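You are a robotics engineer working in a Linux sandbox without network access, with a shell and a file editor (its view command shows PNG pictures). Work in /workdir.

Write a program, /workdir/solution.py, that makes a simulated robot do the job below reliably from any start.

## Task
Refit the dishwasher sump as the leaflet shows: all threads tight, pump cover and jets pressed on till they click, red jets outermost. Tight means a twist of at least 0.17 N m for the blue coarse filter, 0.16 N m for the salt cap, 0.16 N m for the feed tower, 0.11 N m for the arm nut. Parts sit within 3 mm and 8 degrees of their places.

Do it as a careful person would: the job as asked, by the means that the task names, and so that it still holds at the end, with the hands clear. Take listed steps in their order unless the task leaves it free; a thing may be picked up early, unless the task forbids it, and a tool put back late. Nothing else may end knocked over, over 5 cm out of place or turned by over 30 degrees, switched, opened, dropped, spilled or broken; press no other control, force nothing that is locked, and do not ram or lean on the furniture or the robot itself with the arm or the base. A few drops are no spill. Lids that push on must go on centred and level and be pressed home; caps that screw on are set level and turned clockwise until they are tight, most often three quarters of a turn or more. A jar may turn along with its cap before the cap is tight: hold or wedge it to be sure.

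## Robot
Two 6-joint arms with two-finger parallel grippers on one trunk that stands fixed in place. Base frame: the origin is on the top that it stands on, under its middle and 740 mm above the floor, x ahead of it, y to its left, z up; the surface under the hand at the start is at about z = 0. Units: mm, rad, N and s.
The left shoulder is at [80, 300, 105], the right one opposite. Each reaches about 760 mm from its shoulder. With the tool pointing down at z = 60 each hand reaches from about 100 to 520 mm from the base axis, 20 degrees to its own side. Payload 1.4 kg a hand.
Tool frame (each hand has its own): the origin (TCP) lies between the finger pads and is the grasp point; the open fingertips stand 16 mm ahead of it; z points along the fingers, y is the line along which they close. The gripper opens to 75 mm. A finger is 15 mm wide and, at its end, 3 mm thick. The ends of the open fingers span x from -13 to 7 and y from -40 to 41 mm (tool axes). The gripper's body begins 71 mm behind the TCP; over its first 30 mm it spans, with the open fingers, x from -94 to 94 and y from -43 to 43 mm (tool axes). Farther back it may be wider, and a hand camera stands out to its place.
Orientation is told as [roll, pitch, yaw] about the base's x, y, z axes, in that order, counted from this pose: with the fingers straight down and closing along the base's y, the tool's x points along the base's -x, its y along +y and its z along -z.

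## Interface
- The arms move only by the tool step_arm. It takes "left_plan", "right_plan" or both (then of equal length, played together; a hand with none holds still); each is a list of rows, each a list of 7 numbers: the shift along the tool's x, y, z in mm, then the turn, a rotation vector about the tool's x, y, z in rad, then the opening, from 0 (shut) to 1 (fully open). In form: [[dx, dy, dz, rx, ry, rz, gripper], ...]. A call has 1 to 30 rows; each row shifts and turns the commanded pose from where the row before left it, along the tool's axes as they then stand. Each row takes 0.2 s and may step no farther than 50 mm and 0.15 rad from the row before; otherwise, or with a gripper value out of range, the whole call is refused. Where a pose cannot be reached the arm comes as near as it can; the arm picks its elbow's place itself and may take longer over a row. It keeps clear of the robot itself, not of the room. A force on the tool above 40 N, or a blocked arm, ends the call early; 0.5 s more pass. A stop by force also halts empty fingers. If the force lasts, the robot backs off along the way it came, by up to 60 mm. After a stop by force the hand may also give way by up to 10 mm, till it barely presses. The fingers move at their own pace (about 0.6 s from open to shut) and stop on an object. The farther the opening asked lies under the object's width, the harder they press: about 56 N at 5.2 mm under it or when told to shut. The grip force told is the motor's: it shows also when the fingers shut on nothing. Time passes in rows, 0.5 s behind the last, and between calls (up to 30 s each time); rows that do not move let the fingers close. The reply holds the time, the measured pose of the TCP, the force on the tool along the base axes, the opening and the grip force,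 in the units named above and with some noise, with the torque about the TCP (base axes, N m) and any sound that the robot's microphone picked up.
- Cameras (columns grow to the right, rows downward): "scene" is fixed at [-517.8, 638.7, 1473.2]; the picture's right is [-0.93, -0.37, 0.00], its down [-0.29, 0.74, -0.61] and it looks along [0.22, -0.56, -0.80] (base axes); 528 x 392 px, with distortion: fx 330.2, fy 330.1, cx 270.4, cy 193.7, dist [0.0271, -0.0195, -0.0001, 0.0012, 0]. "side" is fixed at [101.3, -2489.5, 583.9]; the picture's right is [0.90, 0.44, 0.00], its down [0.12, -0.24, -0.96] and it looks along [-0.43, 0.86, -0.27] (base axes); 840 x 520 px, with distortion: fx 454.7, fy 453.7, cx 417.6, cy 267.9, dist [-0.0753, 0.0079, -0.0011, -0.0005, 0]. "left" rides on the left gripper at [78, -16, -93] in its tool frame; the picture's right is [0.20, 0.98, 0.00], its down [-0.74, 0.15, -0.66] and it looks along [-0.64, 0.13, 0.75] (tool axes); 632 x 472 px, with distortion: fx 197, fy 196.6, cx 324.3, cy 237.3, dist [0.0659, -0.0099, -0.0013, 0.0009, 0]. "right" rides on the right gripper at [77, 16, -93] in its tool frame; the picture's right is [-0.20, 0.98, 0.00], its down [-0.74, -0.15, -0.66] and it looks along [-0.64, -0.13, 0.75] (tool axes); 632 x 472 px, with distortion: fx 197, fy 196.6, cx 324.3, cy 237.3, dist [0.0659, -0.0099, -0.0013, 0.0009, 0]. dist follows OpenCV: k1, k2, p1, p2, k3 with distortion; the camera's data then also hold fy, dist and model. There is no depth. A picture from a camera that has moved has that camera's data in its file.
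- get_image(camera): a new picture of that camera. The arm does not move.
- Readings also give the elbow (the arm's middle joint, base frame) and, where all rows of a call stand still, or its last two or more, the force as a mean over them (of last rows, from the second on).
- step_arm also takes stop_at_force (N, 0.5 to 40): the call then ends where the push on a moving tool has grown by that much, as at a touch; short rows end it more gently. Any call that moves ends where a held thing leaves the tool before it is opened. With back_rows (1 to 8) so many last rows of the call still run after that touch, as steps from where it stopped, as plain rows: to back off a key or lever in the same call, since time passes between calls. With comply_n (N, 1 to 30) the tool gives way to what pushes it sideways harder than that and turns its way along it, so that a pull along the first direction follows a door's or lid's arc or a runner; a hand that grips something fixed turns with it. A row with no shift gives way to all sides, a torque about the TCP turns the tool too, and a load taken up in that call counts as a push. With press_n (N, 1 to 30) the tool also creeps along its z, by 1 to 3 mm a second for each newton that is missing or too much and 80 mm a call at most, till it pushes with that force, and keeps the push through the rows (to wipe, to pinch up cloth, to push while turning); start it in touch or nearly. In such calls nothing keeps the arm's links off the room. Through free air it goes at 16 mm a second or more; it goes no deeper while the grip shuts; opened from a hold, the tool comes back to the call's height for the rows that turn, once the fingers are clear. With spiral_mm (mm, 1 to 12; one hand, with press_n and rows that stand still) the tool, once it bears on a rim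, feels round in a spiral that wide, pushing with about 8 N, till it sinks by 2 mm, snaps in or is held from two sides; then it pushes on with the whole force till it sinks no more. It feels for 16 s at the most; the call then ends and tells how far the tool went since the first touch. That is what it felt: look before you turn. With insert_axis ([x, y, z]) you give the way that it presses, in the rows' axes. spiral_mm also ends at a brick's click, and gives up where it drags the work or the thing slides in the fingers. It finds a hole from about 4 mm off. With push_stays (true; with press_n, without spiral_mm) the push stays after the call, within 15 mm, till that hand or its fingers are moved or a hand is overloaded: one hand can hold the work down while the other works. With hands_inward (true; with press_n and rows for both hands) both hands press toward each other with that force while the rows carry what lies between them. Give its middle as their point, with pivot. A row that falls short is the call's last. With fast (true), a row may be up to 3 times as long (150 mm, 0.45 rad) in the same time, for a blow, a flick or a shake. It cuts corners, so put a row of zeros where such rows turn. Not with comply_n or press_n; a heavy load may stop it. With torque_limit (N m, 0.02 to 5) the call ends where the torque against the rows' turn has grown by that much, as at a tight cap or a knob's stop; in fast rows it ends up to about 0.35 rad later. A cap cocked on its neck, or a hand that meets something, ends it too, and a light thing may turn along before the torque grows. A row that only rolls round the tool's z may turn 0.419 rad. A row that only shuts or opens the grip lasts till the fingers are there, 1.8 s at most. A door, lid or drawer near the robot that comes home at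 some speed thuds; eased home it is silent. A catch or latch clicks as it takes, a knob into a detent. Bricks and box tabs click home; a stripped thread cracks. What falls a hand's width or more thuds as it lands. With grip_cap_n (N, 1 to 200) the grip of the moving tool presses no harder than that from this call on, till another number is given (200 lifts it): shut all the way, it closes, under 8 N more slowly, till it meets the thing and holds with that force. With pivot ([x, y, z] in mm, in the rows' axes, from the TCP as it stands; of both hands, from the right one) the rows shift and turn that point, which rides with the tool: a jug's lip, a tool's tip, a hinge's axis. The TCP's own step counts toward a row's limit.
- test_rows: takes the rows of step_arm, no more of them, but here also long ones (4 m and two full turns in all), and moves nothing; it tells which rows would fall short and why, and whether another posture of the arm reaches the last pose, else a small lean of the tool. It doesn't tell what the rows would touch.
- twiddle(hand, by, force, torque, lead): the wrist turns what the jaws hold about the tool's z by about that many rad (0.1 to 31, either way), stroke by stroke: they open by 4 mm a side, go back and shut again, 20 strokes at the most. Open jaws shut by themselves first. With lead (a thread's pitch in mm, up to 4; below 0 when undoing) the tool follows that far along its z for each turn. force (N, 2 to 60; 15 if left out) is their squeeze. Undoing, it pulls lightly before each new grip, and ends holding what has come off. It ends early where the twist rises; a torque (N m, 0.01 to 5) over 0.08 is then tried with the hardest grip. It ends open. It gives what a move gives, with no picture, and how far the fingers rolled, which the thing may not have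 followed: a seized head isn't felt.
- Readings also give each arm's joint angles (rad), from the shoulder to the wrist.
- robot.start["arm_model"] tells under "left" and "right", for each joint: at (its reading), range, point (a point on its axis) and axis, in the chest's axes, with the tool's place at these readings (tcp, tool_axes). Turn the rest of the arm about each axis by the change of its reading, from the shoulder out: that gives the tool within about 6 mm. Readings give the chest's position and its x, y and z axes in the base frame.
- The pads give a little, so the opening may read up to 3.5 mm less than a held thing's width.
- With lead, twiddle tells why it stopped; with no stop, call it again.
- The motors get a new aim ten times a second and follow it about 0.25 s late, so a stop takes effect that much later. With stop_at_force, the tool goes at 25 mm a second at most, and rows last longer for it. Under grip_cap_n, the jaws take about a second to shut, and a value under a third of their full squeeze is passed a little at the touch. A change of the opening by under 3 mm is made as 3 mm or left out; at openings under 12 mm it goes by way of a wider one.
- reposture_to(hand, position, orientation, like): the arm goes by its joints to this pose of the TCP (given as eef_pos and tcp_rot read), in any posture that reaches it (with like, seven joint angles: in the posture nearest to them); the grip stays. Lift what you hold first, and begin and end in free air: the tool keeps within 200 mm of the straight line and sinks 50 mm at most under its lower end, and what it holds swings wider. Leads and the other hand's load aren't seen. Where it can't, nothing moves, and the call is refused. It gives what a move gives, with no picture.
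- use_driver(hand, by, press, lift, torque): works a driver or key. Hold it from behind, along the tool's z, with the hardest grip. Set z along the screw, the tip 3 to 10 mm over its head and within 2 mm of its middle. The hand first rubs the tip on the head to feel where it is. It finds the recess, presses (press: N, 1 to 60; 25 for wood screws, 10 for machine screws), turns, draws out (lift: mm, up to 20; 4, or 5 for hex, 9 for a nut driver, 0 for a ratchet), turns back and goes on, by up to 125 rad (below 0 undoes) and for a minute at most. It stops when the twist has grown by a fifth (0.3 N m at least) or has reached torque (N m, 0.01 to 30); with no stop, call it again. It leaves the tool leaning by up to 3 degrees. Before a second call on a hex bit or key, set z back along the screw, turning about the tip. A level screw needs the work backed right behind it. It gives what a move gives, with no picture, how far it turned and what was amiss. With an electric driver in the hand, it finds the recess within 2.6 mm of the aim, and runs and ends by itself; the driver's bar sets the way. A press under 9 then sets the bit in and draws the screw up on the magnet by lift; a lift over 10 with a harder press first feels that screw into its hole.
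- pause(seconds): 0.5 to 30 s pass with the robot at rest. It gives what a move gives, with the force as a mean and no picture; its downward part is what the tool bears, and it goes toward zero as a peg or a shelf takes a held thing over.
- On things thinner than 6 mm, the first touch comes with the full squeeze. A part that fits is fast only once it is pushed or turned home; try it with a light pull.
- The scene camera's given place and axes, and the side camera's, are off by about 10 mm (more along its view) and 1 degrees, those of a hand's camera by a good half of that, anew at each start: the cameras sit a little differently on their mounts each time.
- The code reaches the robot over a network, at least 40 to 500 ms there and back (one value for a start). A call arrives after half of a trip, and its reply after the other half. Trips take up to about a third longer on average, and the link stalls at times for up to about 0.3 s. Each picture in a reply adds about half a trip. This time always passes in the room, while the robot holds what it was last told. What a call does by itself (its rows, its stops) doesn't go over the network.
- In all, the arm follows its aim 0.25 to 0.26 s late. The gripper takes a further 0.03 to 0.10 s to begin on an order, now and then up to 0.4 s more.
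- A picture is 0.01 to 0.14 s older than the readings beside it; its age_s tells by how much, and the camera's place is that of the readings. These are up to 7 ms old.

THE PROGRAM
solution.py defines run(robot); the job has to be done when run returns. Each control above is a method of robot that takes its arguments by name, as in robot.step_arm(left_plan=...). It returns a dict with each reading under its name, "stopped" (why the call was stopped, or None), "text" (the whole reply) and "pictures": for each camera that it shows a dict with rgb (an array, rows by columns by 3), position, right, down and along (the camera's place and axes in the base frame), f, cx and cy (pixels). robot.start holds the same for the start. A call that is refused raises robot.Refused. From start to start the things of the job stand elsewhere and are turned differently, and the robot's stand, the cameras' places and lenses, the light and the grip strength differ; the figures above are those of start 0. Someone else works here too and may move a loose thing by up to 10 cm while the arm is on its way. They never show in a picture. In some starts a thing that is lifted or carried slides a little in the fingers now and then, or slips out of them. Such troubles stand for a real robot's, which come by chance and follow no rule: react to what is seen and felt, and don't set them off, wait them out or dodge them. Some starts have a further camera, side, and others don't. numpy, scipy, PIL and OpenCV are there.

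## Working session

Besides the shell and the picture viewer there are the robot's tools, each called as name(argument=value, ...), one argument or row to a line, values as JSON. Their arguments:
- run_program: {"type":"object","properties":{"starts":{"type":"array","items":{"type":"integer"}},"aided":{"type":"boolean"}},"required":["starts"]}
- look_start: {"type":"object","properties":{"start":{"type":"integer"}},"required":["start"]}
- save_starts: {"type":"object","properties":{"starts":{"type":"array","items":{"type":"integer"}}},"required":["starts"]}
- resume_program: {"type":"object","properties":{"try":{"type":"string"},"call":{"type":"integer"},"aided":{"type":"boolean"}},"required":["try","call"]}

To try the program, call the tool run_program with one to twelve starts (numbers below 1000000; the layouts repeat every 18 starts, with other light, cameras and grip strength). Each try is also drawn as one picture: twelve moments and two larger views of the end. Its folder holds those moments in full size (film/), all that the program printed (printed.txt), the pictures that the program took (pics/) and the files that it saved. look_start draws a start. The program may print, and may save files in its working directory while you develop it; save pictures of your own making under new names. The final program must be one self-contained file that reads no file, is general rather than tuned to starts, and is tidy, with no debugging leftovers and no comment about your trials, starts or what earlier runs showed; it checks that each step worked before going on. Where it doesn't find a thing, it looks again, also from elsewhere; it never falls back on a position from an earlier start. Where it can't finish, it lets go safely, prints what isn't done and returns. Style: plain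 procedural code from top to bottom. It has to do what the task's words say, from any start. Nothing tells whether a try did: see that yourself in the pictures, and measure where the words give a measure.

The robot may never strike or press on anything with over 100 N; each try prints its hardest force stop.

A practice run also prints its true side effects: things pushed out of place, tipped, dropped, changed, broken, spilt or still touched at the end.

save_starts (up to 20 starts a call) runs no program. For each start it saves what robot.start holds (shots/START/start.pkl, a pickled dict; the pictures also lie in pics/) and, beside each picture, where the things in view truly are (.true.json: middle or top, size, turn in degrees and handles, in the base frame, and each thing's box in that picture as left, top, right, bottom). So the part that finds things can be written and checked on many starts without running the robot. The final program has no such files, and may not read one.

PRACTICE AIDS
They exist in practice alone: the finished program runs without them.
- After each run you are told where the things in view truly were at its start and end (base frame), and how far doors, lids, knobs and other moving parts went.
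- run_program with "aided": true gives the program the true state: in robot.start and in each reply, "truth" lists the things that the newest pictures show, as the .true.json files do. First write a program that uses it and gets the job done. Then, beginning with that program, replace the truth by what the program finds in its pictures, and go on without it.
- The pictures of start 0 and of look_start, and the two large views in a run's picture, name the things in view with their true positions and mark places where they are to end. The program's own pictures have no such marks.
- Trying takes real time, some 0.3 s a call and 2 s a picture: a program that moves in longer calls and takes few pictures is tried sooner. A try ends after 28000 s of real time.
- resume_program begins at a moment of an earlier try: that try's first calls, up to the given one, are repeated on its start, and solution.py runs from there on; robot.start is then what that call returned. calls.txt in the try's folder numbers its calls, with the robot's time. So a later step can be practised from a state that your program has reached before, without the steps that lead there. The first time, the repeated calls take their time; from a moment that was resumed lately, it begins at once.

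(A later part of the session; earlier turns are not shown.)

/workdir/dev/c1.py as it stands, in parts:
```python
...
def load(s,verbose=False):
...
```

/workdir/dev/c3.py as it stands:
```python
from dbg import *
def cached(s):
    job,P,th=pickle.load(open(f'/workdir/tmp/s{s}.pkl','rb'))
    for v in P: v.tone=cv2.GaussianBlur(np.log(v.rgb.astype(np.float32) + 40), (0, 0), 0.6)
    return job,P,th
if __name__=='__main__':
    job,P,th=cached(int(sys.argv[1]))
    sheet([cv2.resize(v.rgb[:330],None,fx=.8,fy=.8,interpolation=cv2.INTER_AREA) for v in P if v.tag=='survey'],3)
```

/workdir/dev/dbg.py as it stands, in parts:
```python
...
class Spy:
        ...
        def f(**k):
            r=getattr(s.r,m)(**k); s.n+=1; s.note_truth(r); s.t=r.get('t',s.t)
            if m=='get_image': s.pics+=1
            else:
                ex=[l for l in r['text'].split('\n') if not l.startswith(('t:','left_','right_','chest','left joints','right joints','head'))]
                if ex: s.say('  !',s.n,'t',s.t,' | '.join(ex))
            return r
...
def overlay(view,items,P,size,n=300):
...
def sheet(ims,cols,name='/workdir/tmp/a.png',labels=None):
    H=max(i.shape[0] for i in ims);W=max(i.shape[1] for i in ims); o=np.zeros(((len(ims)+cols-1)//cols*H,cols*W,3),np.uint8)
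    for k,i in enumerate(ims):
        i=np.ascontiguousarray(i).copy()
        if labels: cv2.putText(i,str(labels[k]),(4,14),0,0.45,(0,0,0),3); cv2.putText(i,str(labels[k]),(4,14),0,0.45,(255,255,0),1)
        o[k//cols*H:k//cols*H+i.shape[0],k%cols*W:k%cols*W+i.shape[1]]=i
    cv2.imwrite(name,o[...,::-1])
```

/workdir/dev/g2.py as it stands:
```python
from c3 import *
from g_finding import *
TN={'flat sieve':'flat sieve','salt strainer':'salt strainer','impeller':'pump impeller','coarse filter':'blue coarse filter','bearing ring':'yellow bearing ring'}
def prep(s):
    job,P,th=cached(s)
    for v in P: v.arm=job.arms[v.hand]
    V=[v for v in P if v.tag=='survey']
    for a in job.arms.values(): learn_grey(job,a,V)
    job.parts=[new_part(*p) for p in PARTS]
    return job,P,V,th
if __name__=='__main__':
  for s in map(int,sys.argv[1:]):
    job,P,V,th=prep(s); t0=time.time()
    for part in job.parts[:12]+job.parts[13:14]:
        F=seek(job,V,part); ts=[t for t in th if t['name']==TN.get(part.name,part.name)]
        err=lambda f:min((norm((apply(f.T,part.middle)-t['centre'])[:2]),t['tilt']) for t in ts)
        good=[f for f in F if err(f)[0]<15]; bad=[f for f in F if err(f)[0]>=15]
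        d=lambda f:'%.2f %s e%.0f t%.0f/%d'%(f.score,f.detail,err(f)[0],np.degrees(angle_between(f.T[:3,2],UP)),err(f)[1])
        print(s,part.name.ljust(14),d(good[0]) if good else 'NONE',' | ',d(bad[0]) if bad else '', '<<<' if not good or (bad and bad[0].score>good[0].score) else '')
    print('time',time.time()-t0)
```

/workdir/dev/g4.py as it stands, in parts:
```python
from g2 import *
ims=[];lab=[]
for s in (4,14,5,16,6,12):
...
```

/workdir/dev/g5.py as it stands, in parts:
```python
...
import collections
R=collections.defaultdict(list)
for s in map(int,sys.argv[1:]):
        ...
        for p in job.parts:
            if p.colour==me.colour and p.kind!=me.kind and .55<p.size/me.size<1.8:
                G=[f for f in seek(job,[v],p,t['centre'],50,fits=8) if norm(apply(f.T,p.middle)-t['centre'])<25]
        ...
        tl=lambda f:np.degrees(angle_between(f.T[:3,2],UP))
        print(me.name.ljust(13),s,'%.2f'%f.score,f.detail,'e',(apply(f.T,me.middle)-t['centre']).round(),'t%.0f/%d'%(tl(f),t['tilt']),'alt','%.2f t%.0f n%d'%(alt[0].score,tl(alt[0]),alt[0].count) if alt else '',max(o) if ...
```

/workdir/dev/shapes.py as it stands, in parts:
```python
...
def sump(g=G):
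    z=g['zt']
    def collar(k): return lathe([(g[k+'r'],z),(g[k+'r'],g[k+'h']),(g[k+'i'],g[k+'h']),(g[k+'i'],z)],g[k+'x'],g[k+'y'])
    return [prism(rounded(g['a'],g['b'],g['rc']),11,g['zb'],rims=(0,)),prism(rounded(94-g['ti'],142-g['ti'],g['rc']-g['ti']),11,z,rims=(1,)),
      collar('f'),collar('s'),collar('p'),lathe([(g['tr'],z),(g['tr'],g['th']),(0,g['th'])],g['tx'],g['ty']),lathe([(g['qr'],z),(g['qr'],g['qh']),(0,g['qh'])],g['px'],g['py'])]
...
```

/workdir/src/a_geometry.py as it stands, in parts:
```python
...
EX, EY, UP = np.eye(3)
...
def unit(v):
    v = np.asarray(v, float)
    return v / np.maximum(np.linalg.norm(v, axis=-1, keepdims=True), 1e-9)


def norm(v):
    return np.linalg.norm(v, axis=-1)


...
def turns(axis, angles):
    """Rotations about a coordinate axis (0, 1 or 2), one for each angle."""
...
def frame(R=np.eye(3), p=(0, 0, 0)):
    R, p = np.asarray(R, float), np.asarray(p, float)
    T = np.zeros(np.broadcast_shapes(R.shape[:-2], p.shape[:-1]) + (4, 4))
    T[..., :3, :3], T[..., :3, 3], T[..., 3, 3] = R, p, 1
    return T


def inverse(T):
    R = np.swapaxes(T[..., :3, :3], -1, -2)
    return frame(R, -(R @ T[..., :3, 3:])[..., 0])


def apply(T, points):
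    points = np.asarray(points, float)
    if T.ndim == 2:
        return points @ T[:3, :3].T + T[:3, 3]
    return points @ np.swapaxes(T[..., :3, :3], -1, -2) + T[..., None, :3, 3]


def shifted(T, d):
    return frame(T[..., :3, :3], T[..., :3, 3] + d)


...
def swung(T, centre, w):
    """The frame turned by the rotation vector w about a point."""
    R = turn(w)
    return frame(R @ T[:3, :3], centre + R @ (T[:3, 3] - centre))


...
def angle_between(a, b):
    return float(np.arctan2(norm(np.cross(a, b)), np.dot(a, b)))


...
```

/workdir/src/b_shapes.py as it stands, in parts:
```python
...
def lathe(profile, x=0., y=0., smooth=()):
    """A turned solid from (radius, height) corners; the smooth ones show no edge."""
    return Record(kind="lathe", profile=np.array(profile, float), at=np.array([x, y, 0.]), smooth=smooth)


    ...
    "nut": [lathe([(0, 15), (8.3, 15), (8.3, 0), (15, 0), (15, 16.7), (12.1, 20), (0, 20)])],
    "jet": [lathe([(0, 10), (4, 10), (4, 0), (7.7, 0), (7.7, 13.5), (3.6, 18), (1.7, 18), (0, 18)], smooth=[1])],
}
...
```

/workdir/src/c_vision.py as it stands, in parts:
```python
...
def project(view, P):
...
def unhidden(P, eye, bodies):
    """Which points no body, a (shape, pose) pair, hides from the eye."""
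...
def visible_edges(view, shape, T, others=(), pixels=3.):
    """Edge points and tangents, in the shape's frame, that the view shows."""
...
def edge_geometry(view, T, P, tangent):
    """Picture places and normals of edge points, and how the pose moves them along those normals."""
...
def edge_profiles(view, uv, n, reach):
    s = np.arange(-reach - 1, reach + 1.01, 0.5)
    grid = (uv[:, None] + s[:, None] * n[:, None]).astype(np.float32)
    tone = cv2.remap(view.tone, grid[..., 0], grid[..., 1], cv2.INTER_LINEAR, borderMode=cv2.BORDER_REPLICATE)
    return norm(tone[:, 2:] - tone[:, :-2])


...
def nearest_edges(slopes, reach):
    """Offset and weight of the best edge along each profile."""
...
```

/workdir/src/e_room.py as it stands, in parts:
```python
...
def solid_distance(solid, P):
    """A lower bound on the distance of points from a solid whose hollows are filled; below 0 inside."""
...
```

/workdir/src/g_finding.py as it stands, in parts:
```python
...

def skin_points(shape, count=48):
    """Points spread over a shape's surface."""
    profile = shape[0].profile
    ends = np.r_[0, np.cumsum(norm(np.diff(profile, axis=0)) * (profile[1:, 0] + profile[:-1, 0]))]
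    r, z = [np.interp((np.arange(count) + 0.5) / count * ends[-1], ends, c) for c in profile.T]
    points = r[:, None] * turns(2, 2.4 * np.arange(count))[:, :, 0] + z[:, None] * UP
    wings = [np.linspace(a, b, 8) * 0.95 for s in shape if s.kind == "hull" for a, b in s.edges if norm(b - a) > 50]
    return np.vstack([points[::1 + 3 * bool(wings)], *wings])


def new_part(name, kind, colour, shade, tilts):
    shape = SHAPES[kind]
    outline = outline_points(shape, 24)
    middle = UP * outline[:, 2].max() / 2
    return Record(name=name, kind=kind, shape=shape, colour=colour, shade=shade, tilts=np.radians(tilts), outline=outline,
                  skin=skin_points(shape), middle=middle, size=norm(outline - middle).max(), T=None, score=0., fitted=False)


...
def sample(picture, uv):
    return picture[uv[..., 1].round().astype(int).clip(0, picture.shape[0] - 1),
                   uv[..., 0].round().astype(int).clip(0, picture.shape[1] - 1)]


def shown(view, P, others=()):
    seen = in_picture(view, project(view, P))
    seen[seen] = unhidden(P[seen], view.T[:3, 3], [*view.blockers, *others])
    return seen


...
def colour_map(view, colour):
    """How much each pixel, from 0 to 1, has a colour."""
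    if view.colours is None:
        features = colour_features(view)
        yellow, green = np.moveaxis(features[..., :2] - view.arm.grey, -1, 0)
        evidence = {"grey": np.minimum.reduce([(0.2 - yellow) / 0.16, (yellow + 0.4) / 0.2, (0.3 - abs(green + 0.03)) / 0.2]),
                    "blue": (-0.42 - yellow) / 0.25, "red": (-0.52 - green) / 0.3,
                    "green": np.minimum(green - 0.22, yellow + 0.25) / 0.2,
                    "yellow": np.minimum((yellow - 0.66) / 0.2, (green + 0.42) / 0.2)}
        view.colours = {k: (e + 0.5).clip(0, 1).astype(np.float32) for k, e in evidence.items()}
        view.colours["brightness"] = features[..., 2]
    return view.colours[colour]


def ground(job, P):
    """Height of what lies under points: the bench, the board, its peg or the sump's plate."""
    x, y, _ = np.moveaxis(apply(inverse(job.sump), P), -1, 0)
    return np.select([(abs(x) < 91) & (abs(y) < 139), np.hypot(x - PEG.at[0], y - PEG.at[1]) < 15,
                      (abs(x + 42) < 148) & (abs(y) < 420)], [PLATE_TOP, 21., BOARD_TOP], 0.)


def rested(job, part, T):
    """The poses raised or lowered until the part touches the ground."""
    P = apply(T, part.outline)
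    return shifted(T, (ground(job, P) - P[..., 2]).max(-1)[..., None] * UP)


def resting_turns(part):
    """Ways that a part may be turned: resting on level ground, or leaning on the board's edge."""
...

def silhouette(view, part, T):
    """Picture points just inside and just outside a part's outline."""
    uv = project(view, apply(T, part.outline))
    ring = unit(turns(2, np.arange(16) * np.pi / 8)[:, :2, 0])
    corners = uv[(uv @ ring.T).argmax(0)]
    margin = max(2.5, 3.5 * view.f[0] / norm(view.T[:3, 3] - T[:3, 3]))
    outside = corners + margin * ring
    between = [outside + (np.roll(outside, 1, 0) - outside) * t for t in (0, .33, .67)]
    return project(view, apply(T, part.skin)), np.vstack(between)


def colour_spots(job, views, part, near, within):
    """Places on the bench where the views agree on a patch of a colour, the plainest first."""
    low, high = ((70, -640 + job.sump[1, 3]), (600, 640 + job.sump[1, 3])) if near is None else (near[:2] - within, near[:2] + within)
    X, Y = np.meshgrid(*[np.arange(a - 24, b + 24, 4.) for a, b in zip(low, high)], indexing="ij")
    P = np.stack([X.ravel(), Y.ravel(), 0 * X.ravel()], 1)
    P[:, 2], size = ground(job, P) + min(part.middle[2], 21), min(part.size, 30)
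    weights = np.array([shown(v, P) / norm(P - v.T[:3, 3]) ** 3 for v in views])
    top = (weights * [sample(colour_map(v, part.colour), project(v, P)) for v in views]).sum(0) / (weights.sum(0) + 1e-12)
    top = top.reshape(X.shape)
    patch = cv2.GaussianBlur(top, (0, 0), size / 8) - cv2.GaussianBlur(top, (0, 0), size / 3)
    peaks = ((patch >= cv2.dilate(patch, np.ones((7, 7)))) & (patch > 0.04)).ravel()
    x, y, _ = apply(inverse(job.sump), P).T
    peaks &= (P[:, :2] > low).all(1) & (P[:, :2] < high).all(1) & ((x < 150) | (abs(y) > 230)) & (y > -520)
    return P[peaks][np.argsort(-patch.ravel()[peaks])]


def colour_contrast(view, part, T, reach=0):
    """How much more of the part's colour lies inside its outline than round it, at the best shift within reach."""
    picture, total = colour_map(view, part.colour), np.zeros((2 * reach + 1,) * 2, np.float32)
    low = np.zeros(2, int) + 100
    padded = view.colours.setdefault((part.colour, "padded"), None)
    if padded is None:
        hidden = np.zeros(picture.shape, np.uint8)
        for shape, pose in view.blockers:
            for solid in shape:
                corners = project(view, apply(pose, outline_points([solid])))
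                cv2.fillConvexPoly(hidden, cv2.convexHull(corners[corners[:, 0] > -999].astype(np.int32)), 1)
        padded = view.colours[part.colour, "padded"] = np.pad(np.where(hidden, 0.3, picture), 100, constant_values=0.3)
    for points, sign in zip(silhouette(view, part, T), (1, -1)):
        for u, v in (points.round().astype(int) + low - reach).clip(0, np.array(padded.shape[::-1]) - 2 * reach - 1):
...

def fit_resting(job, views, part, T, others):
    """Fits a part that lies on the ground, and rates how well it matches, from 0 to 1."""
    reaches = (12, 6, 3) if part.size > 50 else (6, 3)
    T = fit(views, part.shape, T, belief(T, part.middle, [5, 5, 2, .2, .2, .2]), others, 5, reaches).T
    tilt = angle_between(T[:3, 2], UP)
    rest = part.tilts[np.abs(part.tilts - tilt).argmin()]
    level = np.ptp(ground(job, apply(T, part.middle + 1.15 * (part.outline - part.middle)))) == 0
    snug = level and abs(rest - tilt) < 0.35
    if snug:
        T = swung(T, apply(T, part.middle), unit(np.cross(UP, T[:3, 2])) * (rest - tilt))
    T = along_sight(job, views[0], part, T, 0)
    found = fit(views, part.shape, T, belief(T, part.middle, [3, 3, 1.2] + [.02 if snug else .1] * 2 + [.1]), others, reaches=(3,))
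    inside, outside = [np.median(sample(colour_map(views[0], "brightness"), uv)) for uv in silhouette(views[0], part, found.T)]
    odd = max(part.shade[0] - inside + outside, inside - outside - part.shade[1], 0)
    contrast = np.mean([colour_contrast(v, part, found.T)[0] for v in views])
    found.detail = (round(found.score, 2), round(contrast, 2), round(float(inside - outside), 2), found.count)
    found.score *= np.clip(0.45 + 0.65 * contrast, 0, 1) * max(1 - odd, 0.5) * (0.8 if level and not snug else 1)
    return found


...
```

```bash
cd /workdir; python - <<'E'
s=open('src/b_shapes.py').read()
s=s.replace("[lathe([(0, 10), (4, 10), (4, 0), (7.7, 0), (7.7, 13.5), (3.6, 18), (1.7, 18), (0, 18)], smooth=[1])]","[lathe([(0, 10), (4, 10), (4, 0), (7.7, 0), (7.7, 13.5), (3.6, 18), (1.7, 18), (1.7, 12), (0, 12)], smooth=[1, 7])]")
open('src/b_shapes.py','w').write(s)
s=open('src/g_finding.py').read()
a=s.index('def skin_points'); b=s.index('def new_part')
s=s[:a]+'''def skin_points(shape, count):
    """Points spread evenly over the surface of a shape's first solid, with their normals."""
    profile = shape[0].profile
    steps = np.diff(profile, axis=0)
    ends = np.r_[0, np.cumsum(norm(steps) * (profile[1:, 0] + profile[:-1, 0]))]
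    at = (np.arange(count) + 0.5) / count * ends[-1]
    r, z = [np.interp(at, ends, c)[:, None] for c in profile.T]
    out, step = turns(2, 2.39996 * np.arange(count))[:, :, 0], unit(steps)[np.searchsorted(ends, at) - 1]
    return r * out + z * UP, step[:, 1:] * out - step[:, :1] * UP


'''+s[b:]
s=s.replace("    middle = UP * outline","    wings = [np.linspace(a, b, 8) * 0.95 for s in shape if s.kind == \"hull\" for a, b in s.edges if norm(b - a) > 50]\n    skin = np.vstack([skin_points(shape, 12 if wings else 48)[0], *wings])\n    middle = UP * outline").replace("skin=skin_points(shape)","skin=skin")
s=s.replace("def fit_resting",'''def shading_match(view, part, T):
    """Correlation of the picture's brightness with the light that the sky would cast on the part."""
    P, normals = skin_points(part.shape, 500)
    P, normals = apply(T, P + 0.1 * normals), normals @ T[:3, :3].T
    seen = shown(view, P, [(part.shape, T)])
    P, normals = P[seen], normals[seen]
    if len(P) < 20:
        return 0.
    sky = np.vstack([UP, unit(turns(2, np.arange(6) * np.pi / 3) @ (1, 0, 0.8))])
    light = sum(unhidden(P, T[:3, 3] + 1000 * d, [(part.shape, T)]) * (normals @ d).clip(0) for d in sky)
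    return float(np.nan_to_num(np.corrcoef(np.log(light + 1), sample(colour_map(view, "brightness"), project(view, P)))[0, 1]))


def fit_resting''')
s=s.replace('''    found.detail = (round(found.score, 2), round(contrast, 2), round(float(inside - outside), 2), found.count)
''','''    shading = shading_match(views[0], part, found.T)
    richness = found.count / len(views) / (2 * part.size * views[0].f[0] / norm(views[0].T[:3, 3] - found.T[:3, 3]))
    found.detail = (round(found.score, 2), round(contrast, 2), round(float(inside - outside), 2), round(shading, 2), round(richness, 2))
    found.score *= (0.8 + 0.25 * shading) * min(richness, 2) ** 0.2
''')
open('src/g_finding.py','w').write(s)
E
cd dev; python - <<'E'
s=open('g5.py').read()
s=s.replace("R=collections.defaultdict(list)","ims=[];lab=[]")
s+='''        if f.score<.42 or abs(tl(f)-t['tilt'])>8: pickle.dump((overlay(v,[(me.shape,f.T)],t['centre'],me.size*3.2,250),f'{s} {me.name} {f.score:.2f}'),open(f'../tmp/ov_{s}_{me.kind}{int(t["centre"][1])}.pkl','wb'))
'''
open('g5.py','w').write(s)
E
cat > g5.sh <<'E'
rm -f ../tmp/ov_*
(python g5.py 1 2 4 5 6 7 > ../tmp/o1.txt &  python g5.py 11 12 13 14 16 17 > ../tmp/o2.txt; wait); cat ../tmp/o1.txt ../tmp/o2.txt | sed 's/np.float64//g' | sort -k1,2 -s > ../tmp/o.txt; grep -E '<<<|NONE' ../tmp/o.txt; python - <<'F'
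import re,collections,glob
from dbg import *
d=collections.defaultdict(list)
for l in open('/workdir/tmp/o.txt'):
    if 'NONE' in l: continue
    m=re.search(r"\(\(?([\d.]+)\)?, '(.*)'\)",l); a=re.search(r"alt ([\d.]+)",l); sc=float(l[13:].split()[1])
    d[l[:13]].append((sc,float(m.group(1)) if m else 0,m.group(2) if m else '',round(sc-float(a.group(1)),2) if a else 1))
for k,v in d.items(): print(k,sorted(x[0] for x in v)[:5],'rival',sorted((x[1],x[2]) for x in v)[-1:],'gap',round(min(x[0]-x[1] for x in v),2),'altgap',sorted(x[3] for x in v)[:4])
o=[pickle.load(open(f,'rb')) for f in sorted(glob.glob('../tmp/ov_*'))]; sheet([x[0] for x in o],6,labels=[x[1] for x in o])
F
E
time bash g5.sh
```

```text
11 fine filter NONE
arm nut       7 0.16 (0.25, (0.38), -0.27, 0.1, (2.01)) e [ 24. -46.   5.] t90/0 alt 0.11 t90 n79  <<<
arm nut       13 0.19 (0.36, (0.31), -0.03, 0.42, (2.5)) e [  1. -10.   5.] t90/0 alt 0.16 t90 n63 ((0.14), 'impeller') <<<
bearing ring  5 0.76 (0.67, (0.98), 0.03, 0.71, (2.21)) e [-1.  1.  3.] t13/0 alt   <<<
bearing ring  16 0.82 (0.76, (0.99), -0.05, 0.56, (2.25)) e [-1.  1. -0.] t10/0 alt   <<<
feed tower    7 0.33 (0.35, (0.65), 0.04, 0.66, (1.82)) e [26. 10. -7.] t91/80 alt 0.22 t97 n165 ((0.09), 'sieve') <<<
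spray arm     6 0.09 (0.19, (0.37), 0.07, 0.03, (0.61)) e [-2. 27. -1.] t180/0 alt 0.08 t0 n254  <<<
arm nut       [0.16, 0.19, 0.56, 0.57, 0.58] rival [(0.46, 'impeller')] gap 0.05 altgap [0.03, 0.05, 0.08, 0.09]
bearing ring  [0.71, 0.72, 0.76, 0.76, 0.76] rival [(0, '')] gap 0.71 altgap [0.18, 0.19, 0.21, 1]
coarse filter [0.39, 0.4, 0.4, 0.42, 0.45] rival [(0, '')] gap 0.39 altgap [0.06, 0.08, 0.09, 0.1]
feed tower    [0.3, 0.33, 0.46, 0.46, 0.53] rival [(0.35, 'pump cover')] gap 0.09 altgap [0.05, 0.11, 0.23, 0.25]
fine filter   [0.45, 0.53, 0.54, 0.54, 0.56] rival [(0.36, 'pump cover')] gap 0.16 altgap [0.0, 0.02, 0.12, 0.16]
flat sieve    [0.64, 0.67, 0.68, 0.68, 0.69] rival [(0.26, 'tower')] gap 0.42 altgap [0.3, 0.3, 0.31, 0.32]
green jet     [0.58, 0.62, 0.63, 0.63, 0.64] rival [(0, '')] gap 0.58 altgap [0.06, 0.08, 0.08, 0.09]
impeller      [0.62, 0.65, 0.67, 0.68, 0.68] rival [(0.37, 'strainer')] gap 0.35 altgap [0.12, 0.24, 0.25, 0.26]
pump cover    [0.68, 0.68, 0.71, 0.71, 0.73] rival [(0.36, 'strainer')] gap 0.37 altgap [0.28, 0.32, 0.32, 0.32]
red jet       [0.53, 0.62, 0.63, 0.64, 0.64] rival [(0, '')] gap 0.53 altgap [0.0, 0.07, 0.07, 0.07]
salt cap      [0.63, 0.65, 0.65, 0.65, 0.66] rival [(0.56, 'pump cover')] gap 0.15 altgap [0.19, 0.27, 0.29, 0.29]
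salt strainer [0.81, 0.81, 0.82, 0.83, 0.83] rival [(0.52, 'impeller')] gap 0.31 altgap [0.2, 0.22, 0.22, 0.23]
spray arm     [0.09, 0.24, 0.51, 0.52, 0.54] rival [(0, '')] gap 0.09 altgap [0.01, 0.01, 0.14, 0.16]
real	1m47.914s
user	3m21.219s
sys	0m1.264s
```

View /workdir/tmp/a.png

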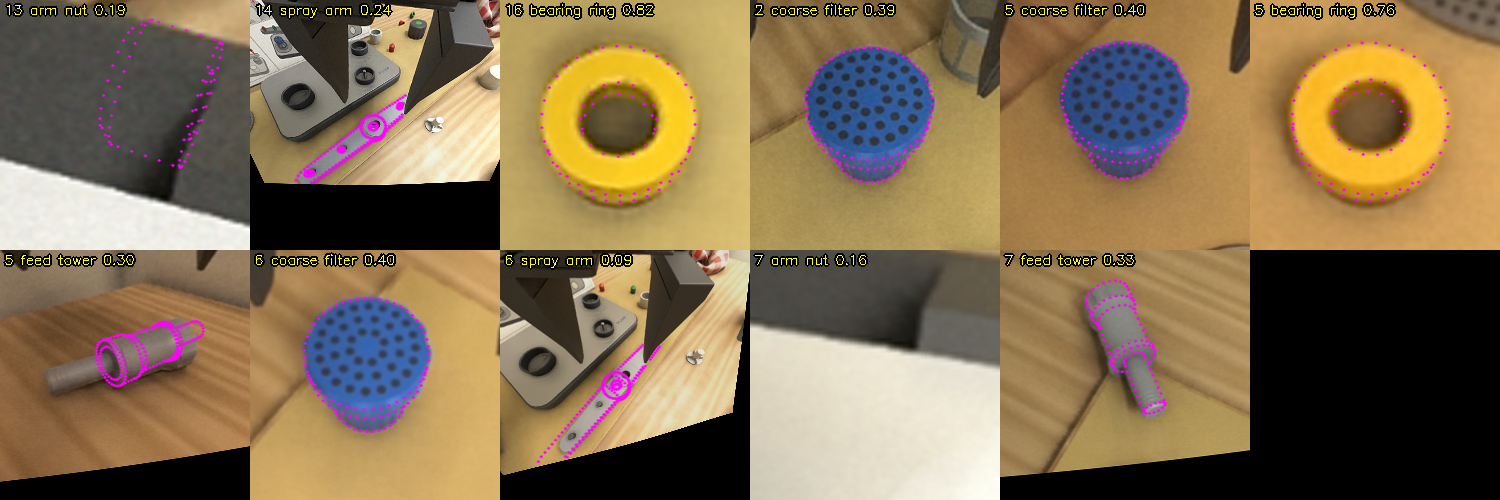

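```bash
cd /workdir; python - <<'E'
s=open('src/g_finding.py').read()
a=s.index('def silhouette'); 
s=s[:a]+'''def silhouette(view, part, T):
    """Points on a part, and points that show just outside its outline, in its frame."""
    eye = apply(inverse(T), view.T[:3, 3])
    sight = unit(part.middle - eye)
    across = unit(np.cross(sight, (0.48, 0.6, 0.64)))
    ring = turns(2, np.arange(16) * np.pi / 8)[:, :2, 0] @ (across, np.cross(sight, across))
    offsets = part.outline - eye
    corners = part.outline[((offsets / (offsets @ sight)[:, None].clip(20)) @ ring.T).argmax(0)]
    outside = corners + max(3.5, 2.5 * norm(eye) / view.f[0]) * ring
    return part.skin, np.vstack([outside + (np.roll(outside, 1, 0) - outside) * t for t in (0, .33, .67)])


def colour_contrast(view, part, T, poses):
    """For poses near T, how much more of the part's colour lies inside its outline than round it."""
    inside, outside = [sample(colour_map(view, part.colour), project(view, apply(poses, P))) for P in silhouette(view, part, T)]
    return inside.mean(-1) - outside.mean(-1)


def climb(job, view, part, T, steps, rng):
    """Slides and turns a resting pose to where the colour contrast is highest."""
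    for step in steps:
        moves = rng.standard_normal((100, 3)) * step
        moves[0] = 0
        R, middle = turns(2, moves[:, 2] / max(part.size, 40) / 1.5), apply(T, part.middle)
        poses = frame(R @ T[:3, :3], middle + moves * (1, 1, 0) + R @ (T[:3, 3] - middle))
        contrast = colour_contrast(view, part, T, poses)
        T = along_sight(job, view, part, poses[contrast.argmax()])
    return contrast.max(), T


def colour_spots(job, views, part, near, within):
    """Places on the bench where the views agree on a patch of the part's colour, the plainest first."""
    middle, half = (job.sump[:2, 3] - (60, -60), (270, 580)) if near is None else (near[:2], within)
    X, Y = np.meshgrid(*[np.arange(a - 24, b + 24, 4.) for a, b in zip(middle - half, middle + half)], indexing="ij")
    P = np.stack([X.ravel(), Y.ravel(), 0 * X.ravel()], 1)
    P[:, 2], size = ground(job, P) + min(part.middle[2], 21), min(part.size, 30)
    weights = np.array([shown(v, P) / norm(P - v.T[:3, 3]) ** 3 for v in views])
    top = (weights * [sample(colour_map(v, part.colour), project(v, P)) for v in views]).sum(0) / (weights.sum(0) + 1e-12)
    patch = cv2.GaussianBlur(top.reshape(X.shape), (0, 0), size / 8) - cv2.GaussianBlur(top.reshape(X.shape), (0, 0), size / 3)
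    peaks = ((patch >= cv2.dilate(patch, np.ones((7, 7)))) & (patch > 0.04)).ravel()
    x, y, _ = apply(inverse(job.sump), P).T
    peaks &= (np.abs(P[:, :2] - middle) < half).all(1) & ((x < 150) | (abs(y) > 230))
    return P[peaks][np.argsort(-patch.ravel()[peaks])]


def along_sight(job, view, part, T):
    """The pose moved along the line of sight until the part rests on the ground."""
    sight = apply(T, part.middle) - view.T[:3, 3]
    return shifted(T, sight * (rested(job, part, T) - T)[2, 3] / min(sight[2], -0.4 * norm(sight)))


def belief(T, point, spread):
    """Information matrix for a pose whose deviations are given at a point of it."""
    lever = np.eye(6)
    lever[:3, 3:] = np.cross(np.eye(3), T[:3, :3] @ point).T
    return lever.T @ np.diag(np.asarray(spread, float) ** -2) @ lever


def shading_match(view, part, T):
    """Correlation of the picture's brightness with the light that the sky would cast on the part."""
    P, normals = skin_points(part.shape, 500)
    P, normals = apply(T, P + 0.1 * normals), normals @ T[:3, :3].T
    seen = shown(view, P, [(part.shape, T)])
    P, normals = P[seen], normals[seen]
    sky = np.vstack([UP, unit(turns(2, np.arange(6) * np.pi / 3) @ (1, 0, 0.8))])
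    light = np.log(1 + sum(unhidden(P, T[:3, 3] + 1000 * d, [(part.shape, T)]) * (normals @ d).clip(0) for d in sky))
    brightness = sample(colour_map(view, "brightness"), project(view, P))
    if len(P) < 20:
        return 0.
    return np.cov(light, brightness)[0, 1] / np.hypot(light.std() * brightness.std(), 0.02)


def rating(view, part, found):
    """How well a fitted part matches a view in edges, colour and shading; about 0.6 where it is right."""
    inside, outside = [np.median(sample(colour_map(view, "brightness"), project(view, apply(found.T, P))))
                       for P in silhouette(view, part, found.T)]
    odd = max(part.shade[0] - inside + outside, inside - outside - part.shade[1], 0)
    contrast = colour_contrast(view, part, found.T, found.T)
    richness = found.count * norm(view.T[:3, 3] - found.T[:3, 3]) / (2 * min(part.size, 60) * view.f[0])
    shading = 0.6 if part.colour == "blue" else shading_match(view, part, found.T)
    found.detail = (round(found.score, 2), round(contrast, 2), round(float(inside - outside), 2), round(shading, 2), round(richness, 2))
    return found.score * min(0.45 + 0.65 * contrast, 1) * max(1 - odd, 0.5) * (0.75 + 0.33 * shading) * min(richness, 2.5) ** 0.2


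def fit_resting(job, view, part, T, others):
    """Fits a part that lies on the ground; on level ground it takes a tilt at which the part can rest."""
    reaches = (10, 5, 3) if part.size > 50 else (6, 3)
    T = fit([view], part.shape, T, belief(T, part.middle, [5, 5, 4, .2, .2, .2]), others, 4, reaches).T
    tilt = angle_between(T[:3, 2], UP)
    rest = part.tilts[np.abs(part.tilts - tilt).argmin()]
    under = ground(job, apply(T, part.middle + 1.15 * (part.outline - part.middle)))
    level = np.ptp(under) == 0 or part.kind == "ring" and under.max() == 21
    snug = level and abs(rest - tilt) < 0.35
    if snug:
        T = swung(T, apply(T, part.middle), unit(np.cross(UP, T[:3, 2])) * (rest - tilt))
    resting = along_sight(job, view, part, T)
    found = fit([view], part.shape, resting, belief(T, part.middle, [4, 4, 2.5] + [.02 if snug else .1] * 2 + [.1]), others,
                reaches=(3,), start=T)
    found.score = rating(view, part, found) * (0.8 if level and not snug else 1)
    return found


def seek(job, views, part, near=None, within=0, fits=12):
    """Poses at which the views show a part, the likeliest first."""
    others = [(SUMP, job.sump)] + [(p.shape, p.T) for p in job.parts if p.fitted]
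    Rs, rng, guesses = resting_turns(part), np.random.default_rng(0), []
    for spot in colour_spots(job, views, part, near, within)[:30]:
        showing = [v for v in views if shown(v, spot + 25 * np.vstack([np.eye(3), -EX, -EY]), others[:1]).mean() > 0.7]
        if showing:
            view = min(showing, key=lambda v: norm(v.T[:3, 3] - spot))
            found = [climb(job, view, part, T, [min(4 + part.size / 3, 20)], rng)
                     for T in rested(job, part, frame(Rs, spot - Rs @ part.middle))]
            found[0] = (found[0][0] + 0.15, found[0][1])
            guesses += [(contrast - 0.03 * rank, view, T) for rank, (contrast, T) in enumerate(sorted(found, key=lambda f: -f[0]))]
    guesses = [(*climb(job, view, part, T, np.array([1, 0.5, 0.25]) * min(part.size / 4, 20), rng), view, value)
               for value, view, T in sorted(guesses, key=lambda g: -g[0])[:3 * fits]]
    guesses.sort(key=lambda g: -g[0] - 0.5 * g[3])
    return sorted((fit_resting(job, view, part, T, others) for _, T, view, _ in guesses[:fits]), key=lambda f: -f.score)
'''
s=s.replace('''        view.colours = {k: (e + 0.5).clip(0, 1).astype(np.float32) for k, e in evidence.items()}
''','''        hidden = np.pad(np.zeros(np.subtract(yellow.shape, 2), np.uint8), 1, constant_values=1)
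        for solid in view.blockers[0][0]:
            corners = project(view, apply(view.tool, solid.points))
            cv2.fillConvexPoly(hidden, cv2.convexHull(corners[corners[:, 0] > -999].astype(np.int32)), 1)
        view.colours = {k: np.where(hidden, 0.3, (e + 0.5).clip(0, 1)).astype(np.float32) for k, e in evidence.items()}
''')
open('src/g_finding.py','w').write(s)
E
cd dev; time bash g5.sh
```

```text
11 fine filter NONE
arm nut       7 0.13 (0.23, np.float32(0.4), -0.34, (-0.28), (2.46)) e [ 21. -45.   5.] t90/0 alt 0.11 t90 n64  <<<
arm nut       13 0.18 (0.33, np.float32(0.29), -0.03, (0.46), (2.5)) e [ 2. -8.  5.] t90/0 alt 0.16 t90 n79  <<<
feed tower    7 0.35 (0.33, np.float32(0.94), 0.04, (0.6), (1.82)) e [22. 11. -5.] t89/80 alt 0.22 t97 n165 ((0.25), 'pump cover') <<<
flat sieve    2 0.38 (0.43, np.float32(0.73), -0.17, (0.14), (2.73)) e [-4.  2.  8.] t9/0 alt 0.25 t165 n221 ((0.19), 'tower') <<<
red jet       14 0.61 (0.66, np.float32(0.68), -0.47, (0.36), (2.62)) e [-2.  1.  6.] t81/90 alt 0.50 t125 n46  <<<
arm nut       [0.13, 0.18, 0.53, 0.56, 0.59] rival [(0.46, 'impeller')] gap 0.13 altgap [0.02, 0.02, 0.11, 0.12]
bearing ring  [0.69, 0.72, 0.74, 0.76, 0.76] rival [(0, '')] gap 0.69 altgap [0.13, 0.19, 0.22, 0.31]
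coarse filter [0.56, 0.56, 0.58, 0.58, 0.6] rival [(0, '')] gap 0.56 altgap [0.14, 0.14, 0.16, 0.17]
feed tower    [0.3, 0.35, 0.42, 0.44, 0.5] rival [(0.37, 'pump cover')] gap 0.1 altgap [0.04, 0.13, 0.21, 0.21]
fine filter   [0.46, 0.54, 0.57, 0.59, 0.6] rival [(0.5, 'pump cover')] gap 0.12 altgap [0.0, 0.01, 0.19, 0.22]
flat sieve    [0.38, 0.65, 0.69, 0.69, 0.7] rival [(0.25, 'tower')] gap 0.19 altgap [0.13, 0.18, 0.19, 0.2]
green jet     [0.61, 0.63, 0.64, 0.64, 0.65] rival [(0, '')] gap 0.61 altgap [0.1, 0.11, 0.12, 0.13]
impeller      [0.63, 0.63, 0.64, 0.65, 0.65] rival [(0.42, 'pump cover')] gap 0.25 altgap [0.12, 0.21, 0.28, 0.28]
pump cover    [0.69, 0.69, 0.73, 0.75, 0.75] rival [(0.37, 'salt cap')] gap 0.37 altgap [0.31, 0.34, 0.34, 0.35]
red jet       [0.61, 0.62, 0.64, 0.64, 0.65] rival [(0, '')] gap 0.61 altgap [0.05, 0.08, 0.1, 0.1]
salt cap      [0.63, 0.66, 0.7, 0.7, 0.71] rival [(0.58, 'pump cover')] gap 0.17 altgap [0.18, 0.31, 0.33, 0.33]
salt strainer [0.82, 0.83, 0.85, 0.85, 0.86] rival [(0.48, 'impeller')] gap 0.37 altgap [0.25, 0.31, 0.31, 0.31]
spray arm     [0.56, 0.59, 0.59, 0.61, 0.67] rival [(0, '')] gap 0.56 altgap [0.12, 0.13, 0.13, 0.14]
real	1m50.772s
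user	3m37.048s
sys	0m1.167s
```

View /workdir/tmp/a.png

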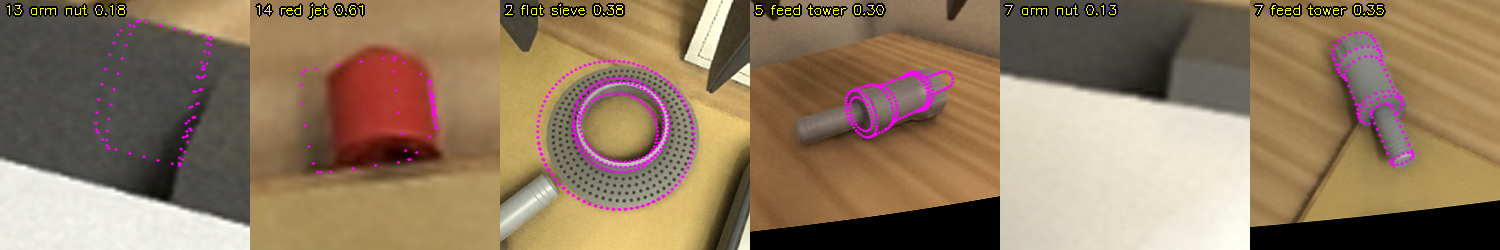

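```bash
cd /workdir; python - <<'E'
s=open('src/g_finding.py').read()
a=s.index('def fit_resting'); 
s=s[:a]+'''def fit_resting(job, views, part, T, others, seed):
    """Fits a part that lies on the ground; on level ground it takes a tilt at which the part can rest."""
    reaches = (10, 5, 3) if part.size > 50 else (6, 3)
    T = fit(views, part.shape, T, belief(T, part.middle, [6, 6, 6, .2, .2, .2]), others, 4 * (seed % 2), reaches, seed=seed).T
    tilt = angle_between(T[:3, 2], UP)
    rest = part.tilts[np.abs(part.tilts - tilt).argmin()]
    level = np.ptp(ground(job, apply(T, part.outline) + 9 * np.array([EX, -EX, EY, -EY])[:, None])) == 0
    snug = abs(rest - tilt) < (0.35 if level or part.kind == "ring" else 0.12)
    if snug:
        T = swung(T, apply(T, part.middle), unit(np.cross(UP, T[:3, 2])) * (rest - tilt))
    spread = [5, 5, 2.5 if level else 6] + [.015 if snug else .1] * 2 + [.1]
    found = fit(views, part.shape, along_sight(job, views[0], part, T), belief(T, part.middle, spread), others, reaches=(3,), start=T)
    found.score = np.mean([rating(view, part, found.T, others) for view in views]) * (1 if snug else 0.8 if level else 0.95)
    return found


def seek(job, views, part, near=None, within=0, fits=12):
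    """Poses at which the views show a part, the likeliest first. Views of one place are fitted together."""
    others = [(SUMP + [BOARD], job.sump)] + [(p.shape, p.T) for p in job.parts if p.fitted]
    Rs, rng, guesses = resting_turns(part), np.random.default_rng(0), []
    for spot in colour_spots(job, views, part, near, within)[:30]:
        showing = [v for v in views if shown(v, spot + 20 * np.array([EX, -EX, EY, -EY, UP]), others[:1]).mean() > 0.7]
        showing.sort(key=lambda v: norm(v.T[:3, 3] - spot))
        if showing:
            found = [climb(job, showing[0], part, T, [min(4 + part.size / 3, 20)], rng)
                     for T in rested(job, part, frame(Rs, spot - Rs @ part.middle))]
            found[0] = (found[0][0] + 0.15, found[0][1])
            guesses += [(contrast - 0.3 * rank / fits, showing[:1 if near is None else 2], T)
                        for rank, (contrast, T) in enumerate(sorted(found, key=lambda f: -f[0]))]
    guesses = [(*climb(job, showing[0], part, T, np.array([1, 0.5, 0.25]) * min(part.size / 4, 20), rng), showing, value)
               for value, showing, T in sorted(guesses, key=lambda g: -g[0])[:3 * fits]]
    guesses.sort(key=lambda g: -g[0] - 0.5 * g[3])
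    found = [(fit_resting(job, showing, part, T, others, 1), showing) for _, T, showing, _ in guesses[:fits]]
    found.sort(key=lambda f: -f[0].score)
    again = [fit_resting(job, showing, part, f.T, others, seed) for f, showing in found[:3] for seed in (2, 3)]
    return sorted([f for f, _ in found] + again, key=lambda f: -f.score)


def find_parts(job, views, parts):
    """Gives each part the best place that no likelier part takes, and keeps the other places for later looks."""
    found = {part.name: seek(job, views, part, fits=16) for part in {p.name: p for p in parts}.values()}
    for part in parts:
        part.T, part.score, part.places = None, 0., [apply(f.T, part.middle) for f in found[part.name]]
    for f, part in sorted(((f, p) for p in parts for f in found[p.name]), key=lambda pair: -pair[0].score):
        if part.T is None and f.score > 0.2 and not taken(job, part, f.T):
            part.T, part.score = f.T, f.score


def taken(job, part, T):
    """Whether another part is known to be where this pose would put the part."""
    inner = apply(T, part.middle + 0.5 * (part.skin - part.middle))
    return any(np.mean([solid_distance(s, apply(inverse(p.T), inner)) < 4 for s in p.shape], 1).sum() > 0.4
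               for p in job.parts if p is not part and p.T is not None)
'''
s=s.replace('''def rating(view, part, found):''','''def rating(view, part, T, others=()):''')
a=s.index("    inside, outside = [np.median(sample(colour_map(view, \"brightness\")"); b=s.index("def fit_resting")
s=s[:a]+'''    P, tangent = visible_edges(view, part.shape, T, others)
    if len(P) < 12:
        return 0.
    offset, weight = nearest_edges(edge_profiles(view, *edge_geometry(view, T, P, tangent)[:2], 1.5), 1.5)
    edges = np.mean(np.sqrt(weight) * np.exp(-0.5 * (offset / 0.75) ** 2))
    richness = len(P) * norm(view.T[:3, 3] - T[:3, 3]) / (2 * min(part.size, 60) * view.f[0])
    inside, outside = [np.median(sample(colour_map(view, "brightness"), project(view, apply(T, points))))
                       for points in silhouette(view, part, T)]
    odd = max(part.shade[0] - inside + outside, inside - outside - part.shade[1], 0)
    shading = 0.6 if part.colour == "blue" else shading_match(view, part, T)
    return (edges * min(richness, 2.5) ** 0.2 * min(0.45 + 0.65 * colour_contrast(view, part, T, T), 1)
            * max(1 - odd, 0.5) * (0.75 + 0.33 * shading))


'''+s[b:]
open('src/g_finding.py','w').write(s)
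s=open('dev/g5.py').read().replace(",f.detail","").replace("fits=14","fits=24"); s=s.replace("if p.colour==me.colour and","if 0 and p.colour==me.colour and"); open('dev/g5.py','w').write(s)
E
cd dev; cat > g6.py <<'E'
from g2 import *
for s in map(int,sys.argv[1:]):
    job,P,V,th=prep(s); t0=time.time(); find_parts(job,V,job.parts); o=[]
    for part in job.parts:
        ts=[t for t in th if t['name']==TN.get(part.name,part.name)]
        if part.T is None: o.append(f'{part.name} MISSING'); continue
        e,tl=min((norm((apply(part.T,part.middle)-t['centre'])[:2]),t['tilt']) for t in ts); mt=np.degrees(angle_between(part.T[:3,2],UP))
        if e>10 or abs(mt-tl)>12 or part.score<.4: o.append('%s %.2f e%.0f t%.0f/%d'%(part.name,part.score,e,mt,tl))
    print(s,'%.0fs'%(time.time()-t0),' | '.join(o),flush=True)
E
(python g6.py 1 2 4 5 6 7 > ../tmp/o1.txt &  python g6.py 11 12 13 14 16 17 > ../tmp/o2.txt; wait); cat ../tmp/o1.txt ../tmp/o2.txt; bash g5.sh
```

```text
1 25s feed tower 0.24 e50 t91/91 | spray arm 0.27 e169 t157/0 | green jet MISSING | green jet MISSING
2 22s impeller MISSING | feed tower 0.30 e91 t91/91 | green jet MISSING | green jet MISSING | red jet 0.34 e303 t90/0
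4 27s fine filter MISSING | spray arm 0.47 e243 t141/0 | green jet MISSING | green jet MISSING | red jet 0.32 e253 t180/0
5 30s salt cap 0.39 e12 t71/16 | feed tower 0.64 e15 t91/91 | green jet 0.57 e106 t90/134 | green jet 0.44 e1 t134/0 | red jet 0.42 e224 t134/0
6 27s feed tower 0.29 e248 t91/91 | green jet 0.57 e3 t134/90
7 22s fine filter MISSING | red jet 0.64 e1 t134/0
11 24s fine filter MISSING | coarse filter 0.41 e5 t27/0 | spray arm 0.41 e266 t41/17 | green jet MISSING
12 22s impeller MISSING | red jet 0.35 e138 t90/0
13 25s impeller MISSING | green jet MISSING
14 32s impeller MISSING | green jet MISSING | red jet 0.62 e4 t134/90
16 26s salt cap 0.38 e10 t90/0 | bearing ring 0.86 e1 t21/0 | green jet 0.46 e130 t134/0
17 22s fine filter MISSING | bearing ring 0.79 e1 t23/0 | green jet MISSING | green jet MISSING | red jet 0.54 e1 t134/0
11 fine filter NONE
11 green jet NONE
arm nut       7 0.13 e [ 20. -46.   5.] t90/0 alt 0.12 t90 n75  <<<
arm nut       13 0.20 e [  1. -10.   5.] t90/0 alt 0.16 t90 n79  <<<
bearing ring  16 0.78 e [-1.  2. -0.] t26/0 alt 0.73 t0 n76  <<<
arm nut       [0.13, 0.2, 0.53, 0.6, 0.62] rival [(0, '')] gap 0.13 altgap [0.01, 0.04, 0.11, 0.13]
bearing ring  [0.71, 0.76, 0.76, 0.78, 0.78] rival [(0, '')] gap 0.71 altgap [0.05, 0.07, 0.19, 0.25]
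coarse filter [0.55, 0.56, 0.57, 0.57, 0.57] rival [(0, '')] gap 0.55 altgap [0.14, 0.14, 0.16, 0.16]
feed tower    [0.3, 0.44, 0.46, 0.51, 0.53] rival [(0, '')] gap 0.3 altgap [0.02, 0.22, 0.22, 0.25]
fine filter   [0.46, 0.54, 0.58, 0.59, 0.61] rival [(0, '')] gap 0.46 altgap [0.01, 0.01, 0.17, 0.2]
flat sieve    [0.66, 0.7, 0.71, 0.71, 0.72] rival [(0, '')] gap 0.66 altgap [0.15, 0.17, 0.17, 0.17]
green jet     [0.63, 0.65, 0.66, 0.66, 0.66] rival [(0, '')] gap 0.63 altgap [0.11, 0.11, 0.12, 0.13]
impeller      [0.62, 0.65, 0.65, 0.66, 0.66] rival [(0, '')] gap 0.62 altgap [0.09, 0.21, 0.22, 0.24]
pump cover    [0.67, 0.71, 0.75, 0.75, 0.76] rival [(0, '')] gap 0.67 altgap [0.32, 0.33, 0.34, 0.36]
red jet       [0.63, 0.65, 0.66, 0.66, 0.67] rival [(0, '')] gap 0.63 altgap [0.03, 0.06, 0.08, 0.1]
salt cap      [0.61, 0.67, 0.67, 0.67, 0.71] rival [(0, '')] gap 0.61 altgap [0.17, 0.3, 0.31, 0.32]
salt strainer [0.83, 0.84, 0.89, 0.89, 0.89] rival [(0, '')] gap 0.83 altgap [0.27, 0.31, 0.31, 0.32]
spray arm     [0.6, 0.6, 0.6, 0.62, 0.68] rival [(0, '')] gap 0.6 altgap [0.11, 0.11, 0.14, 0.14]
```

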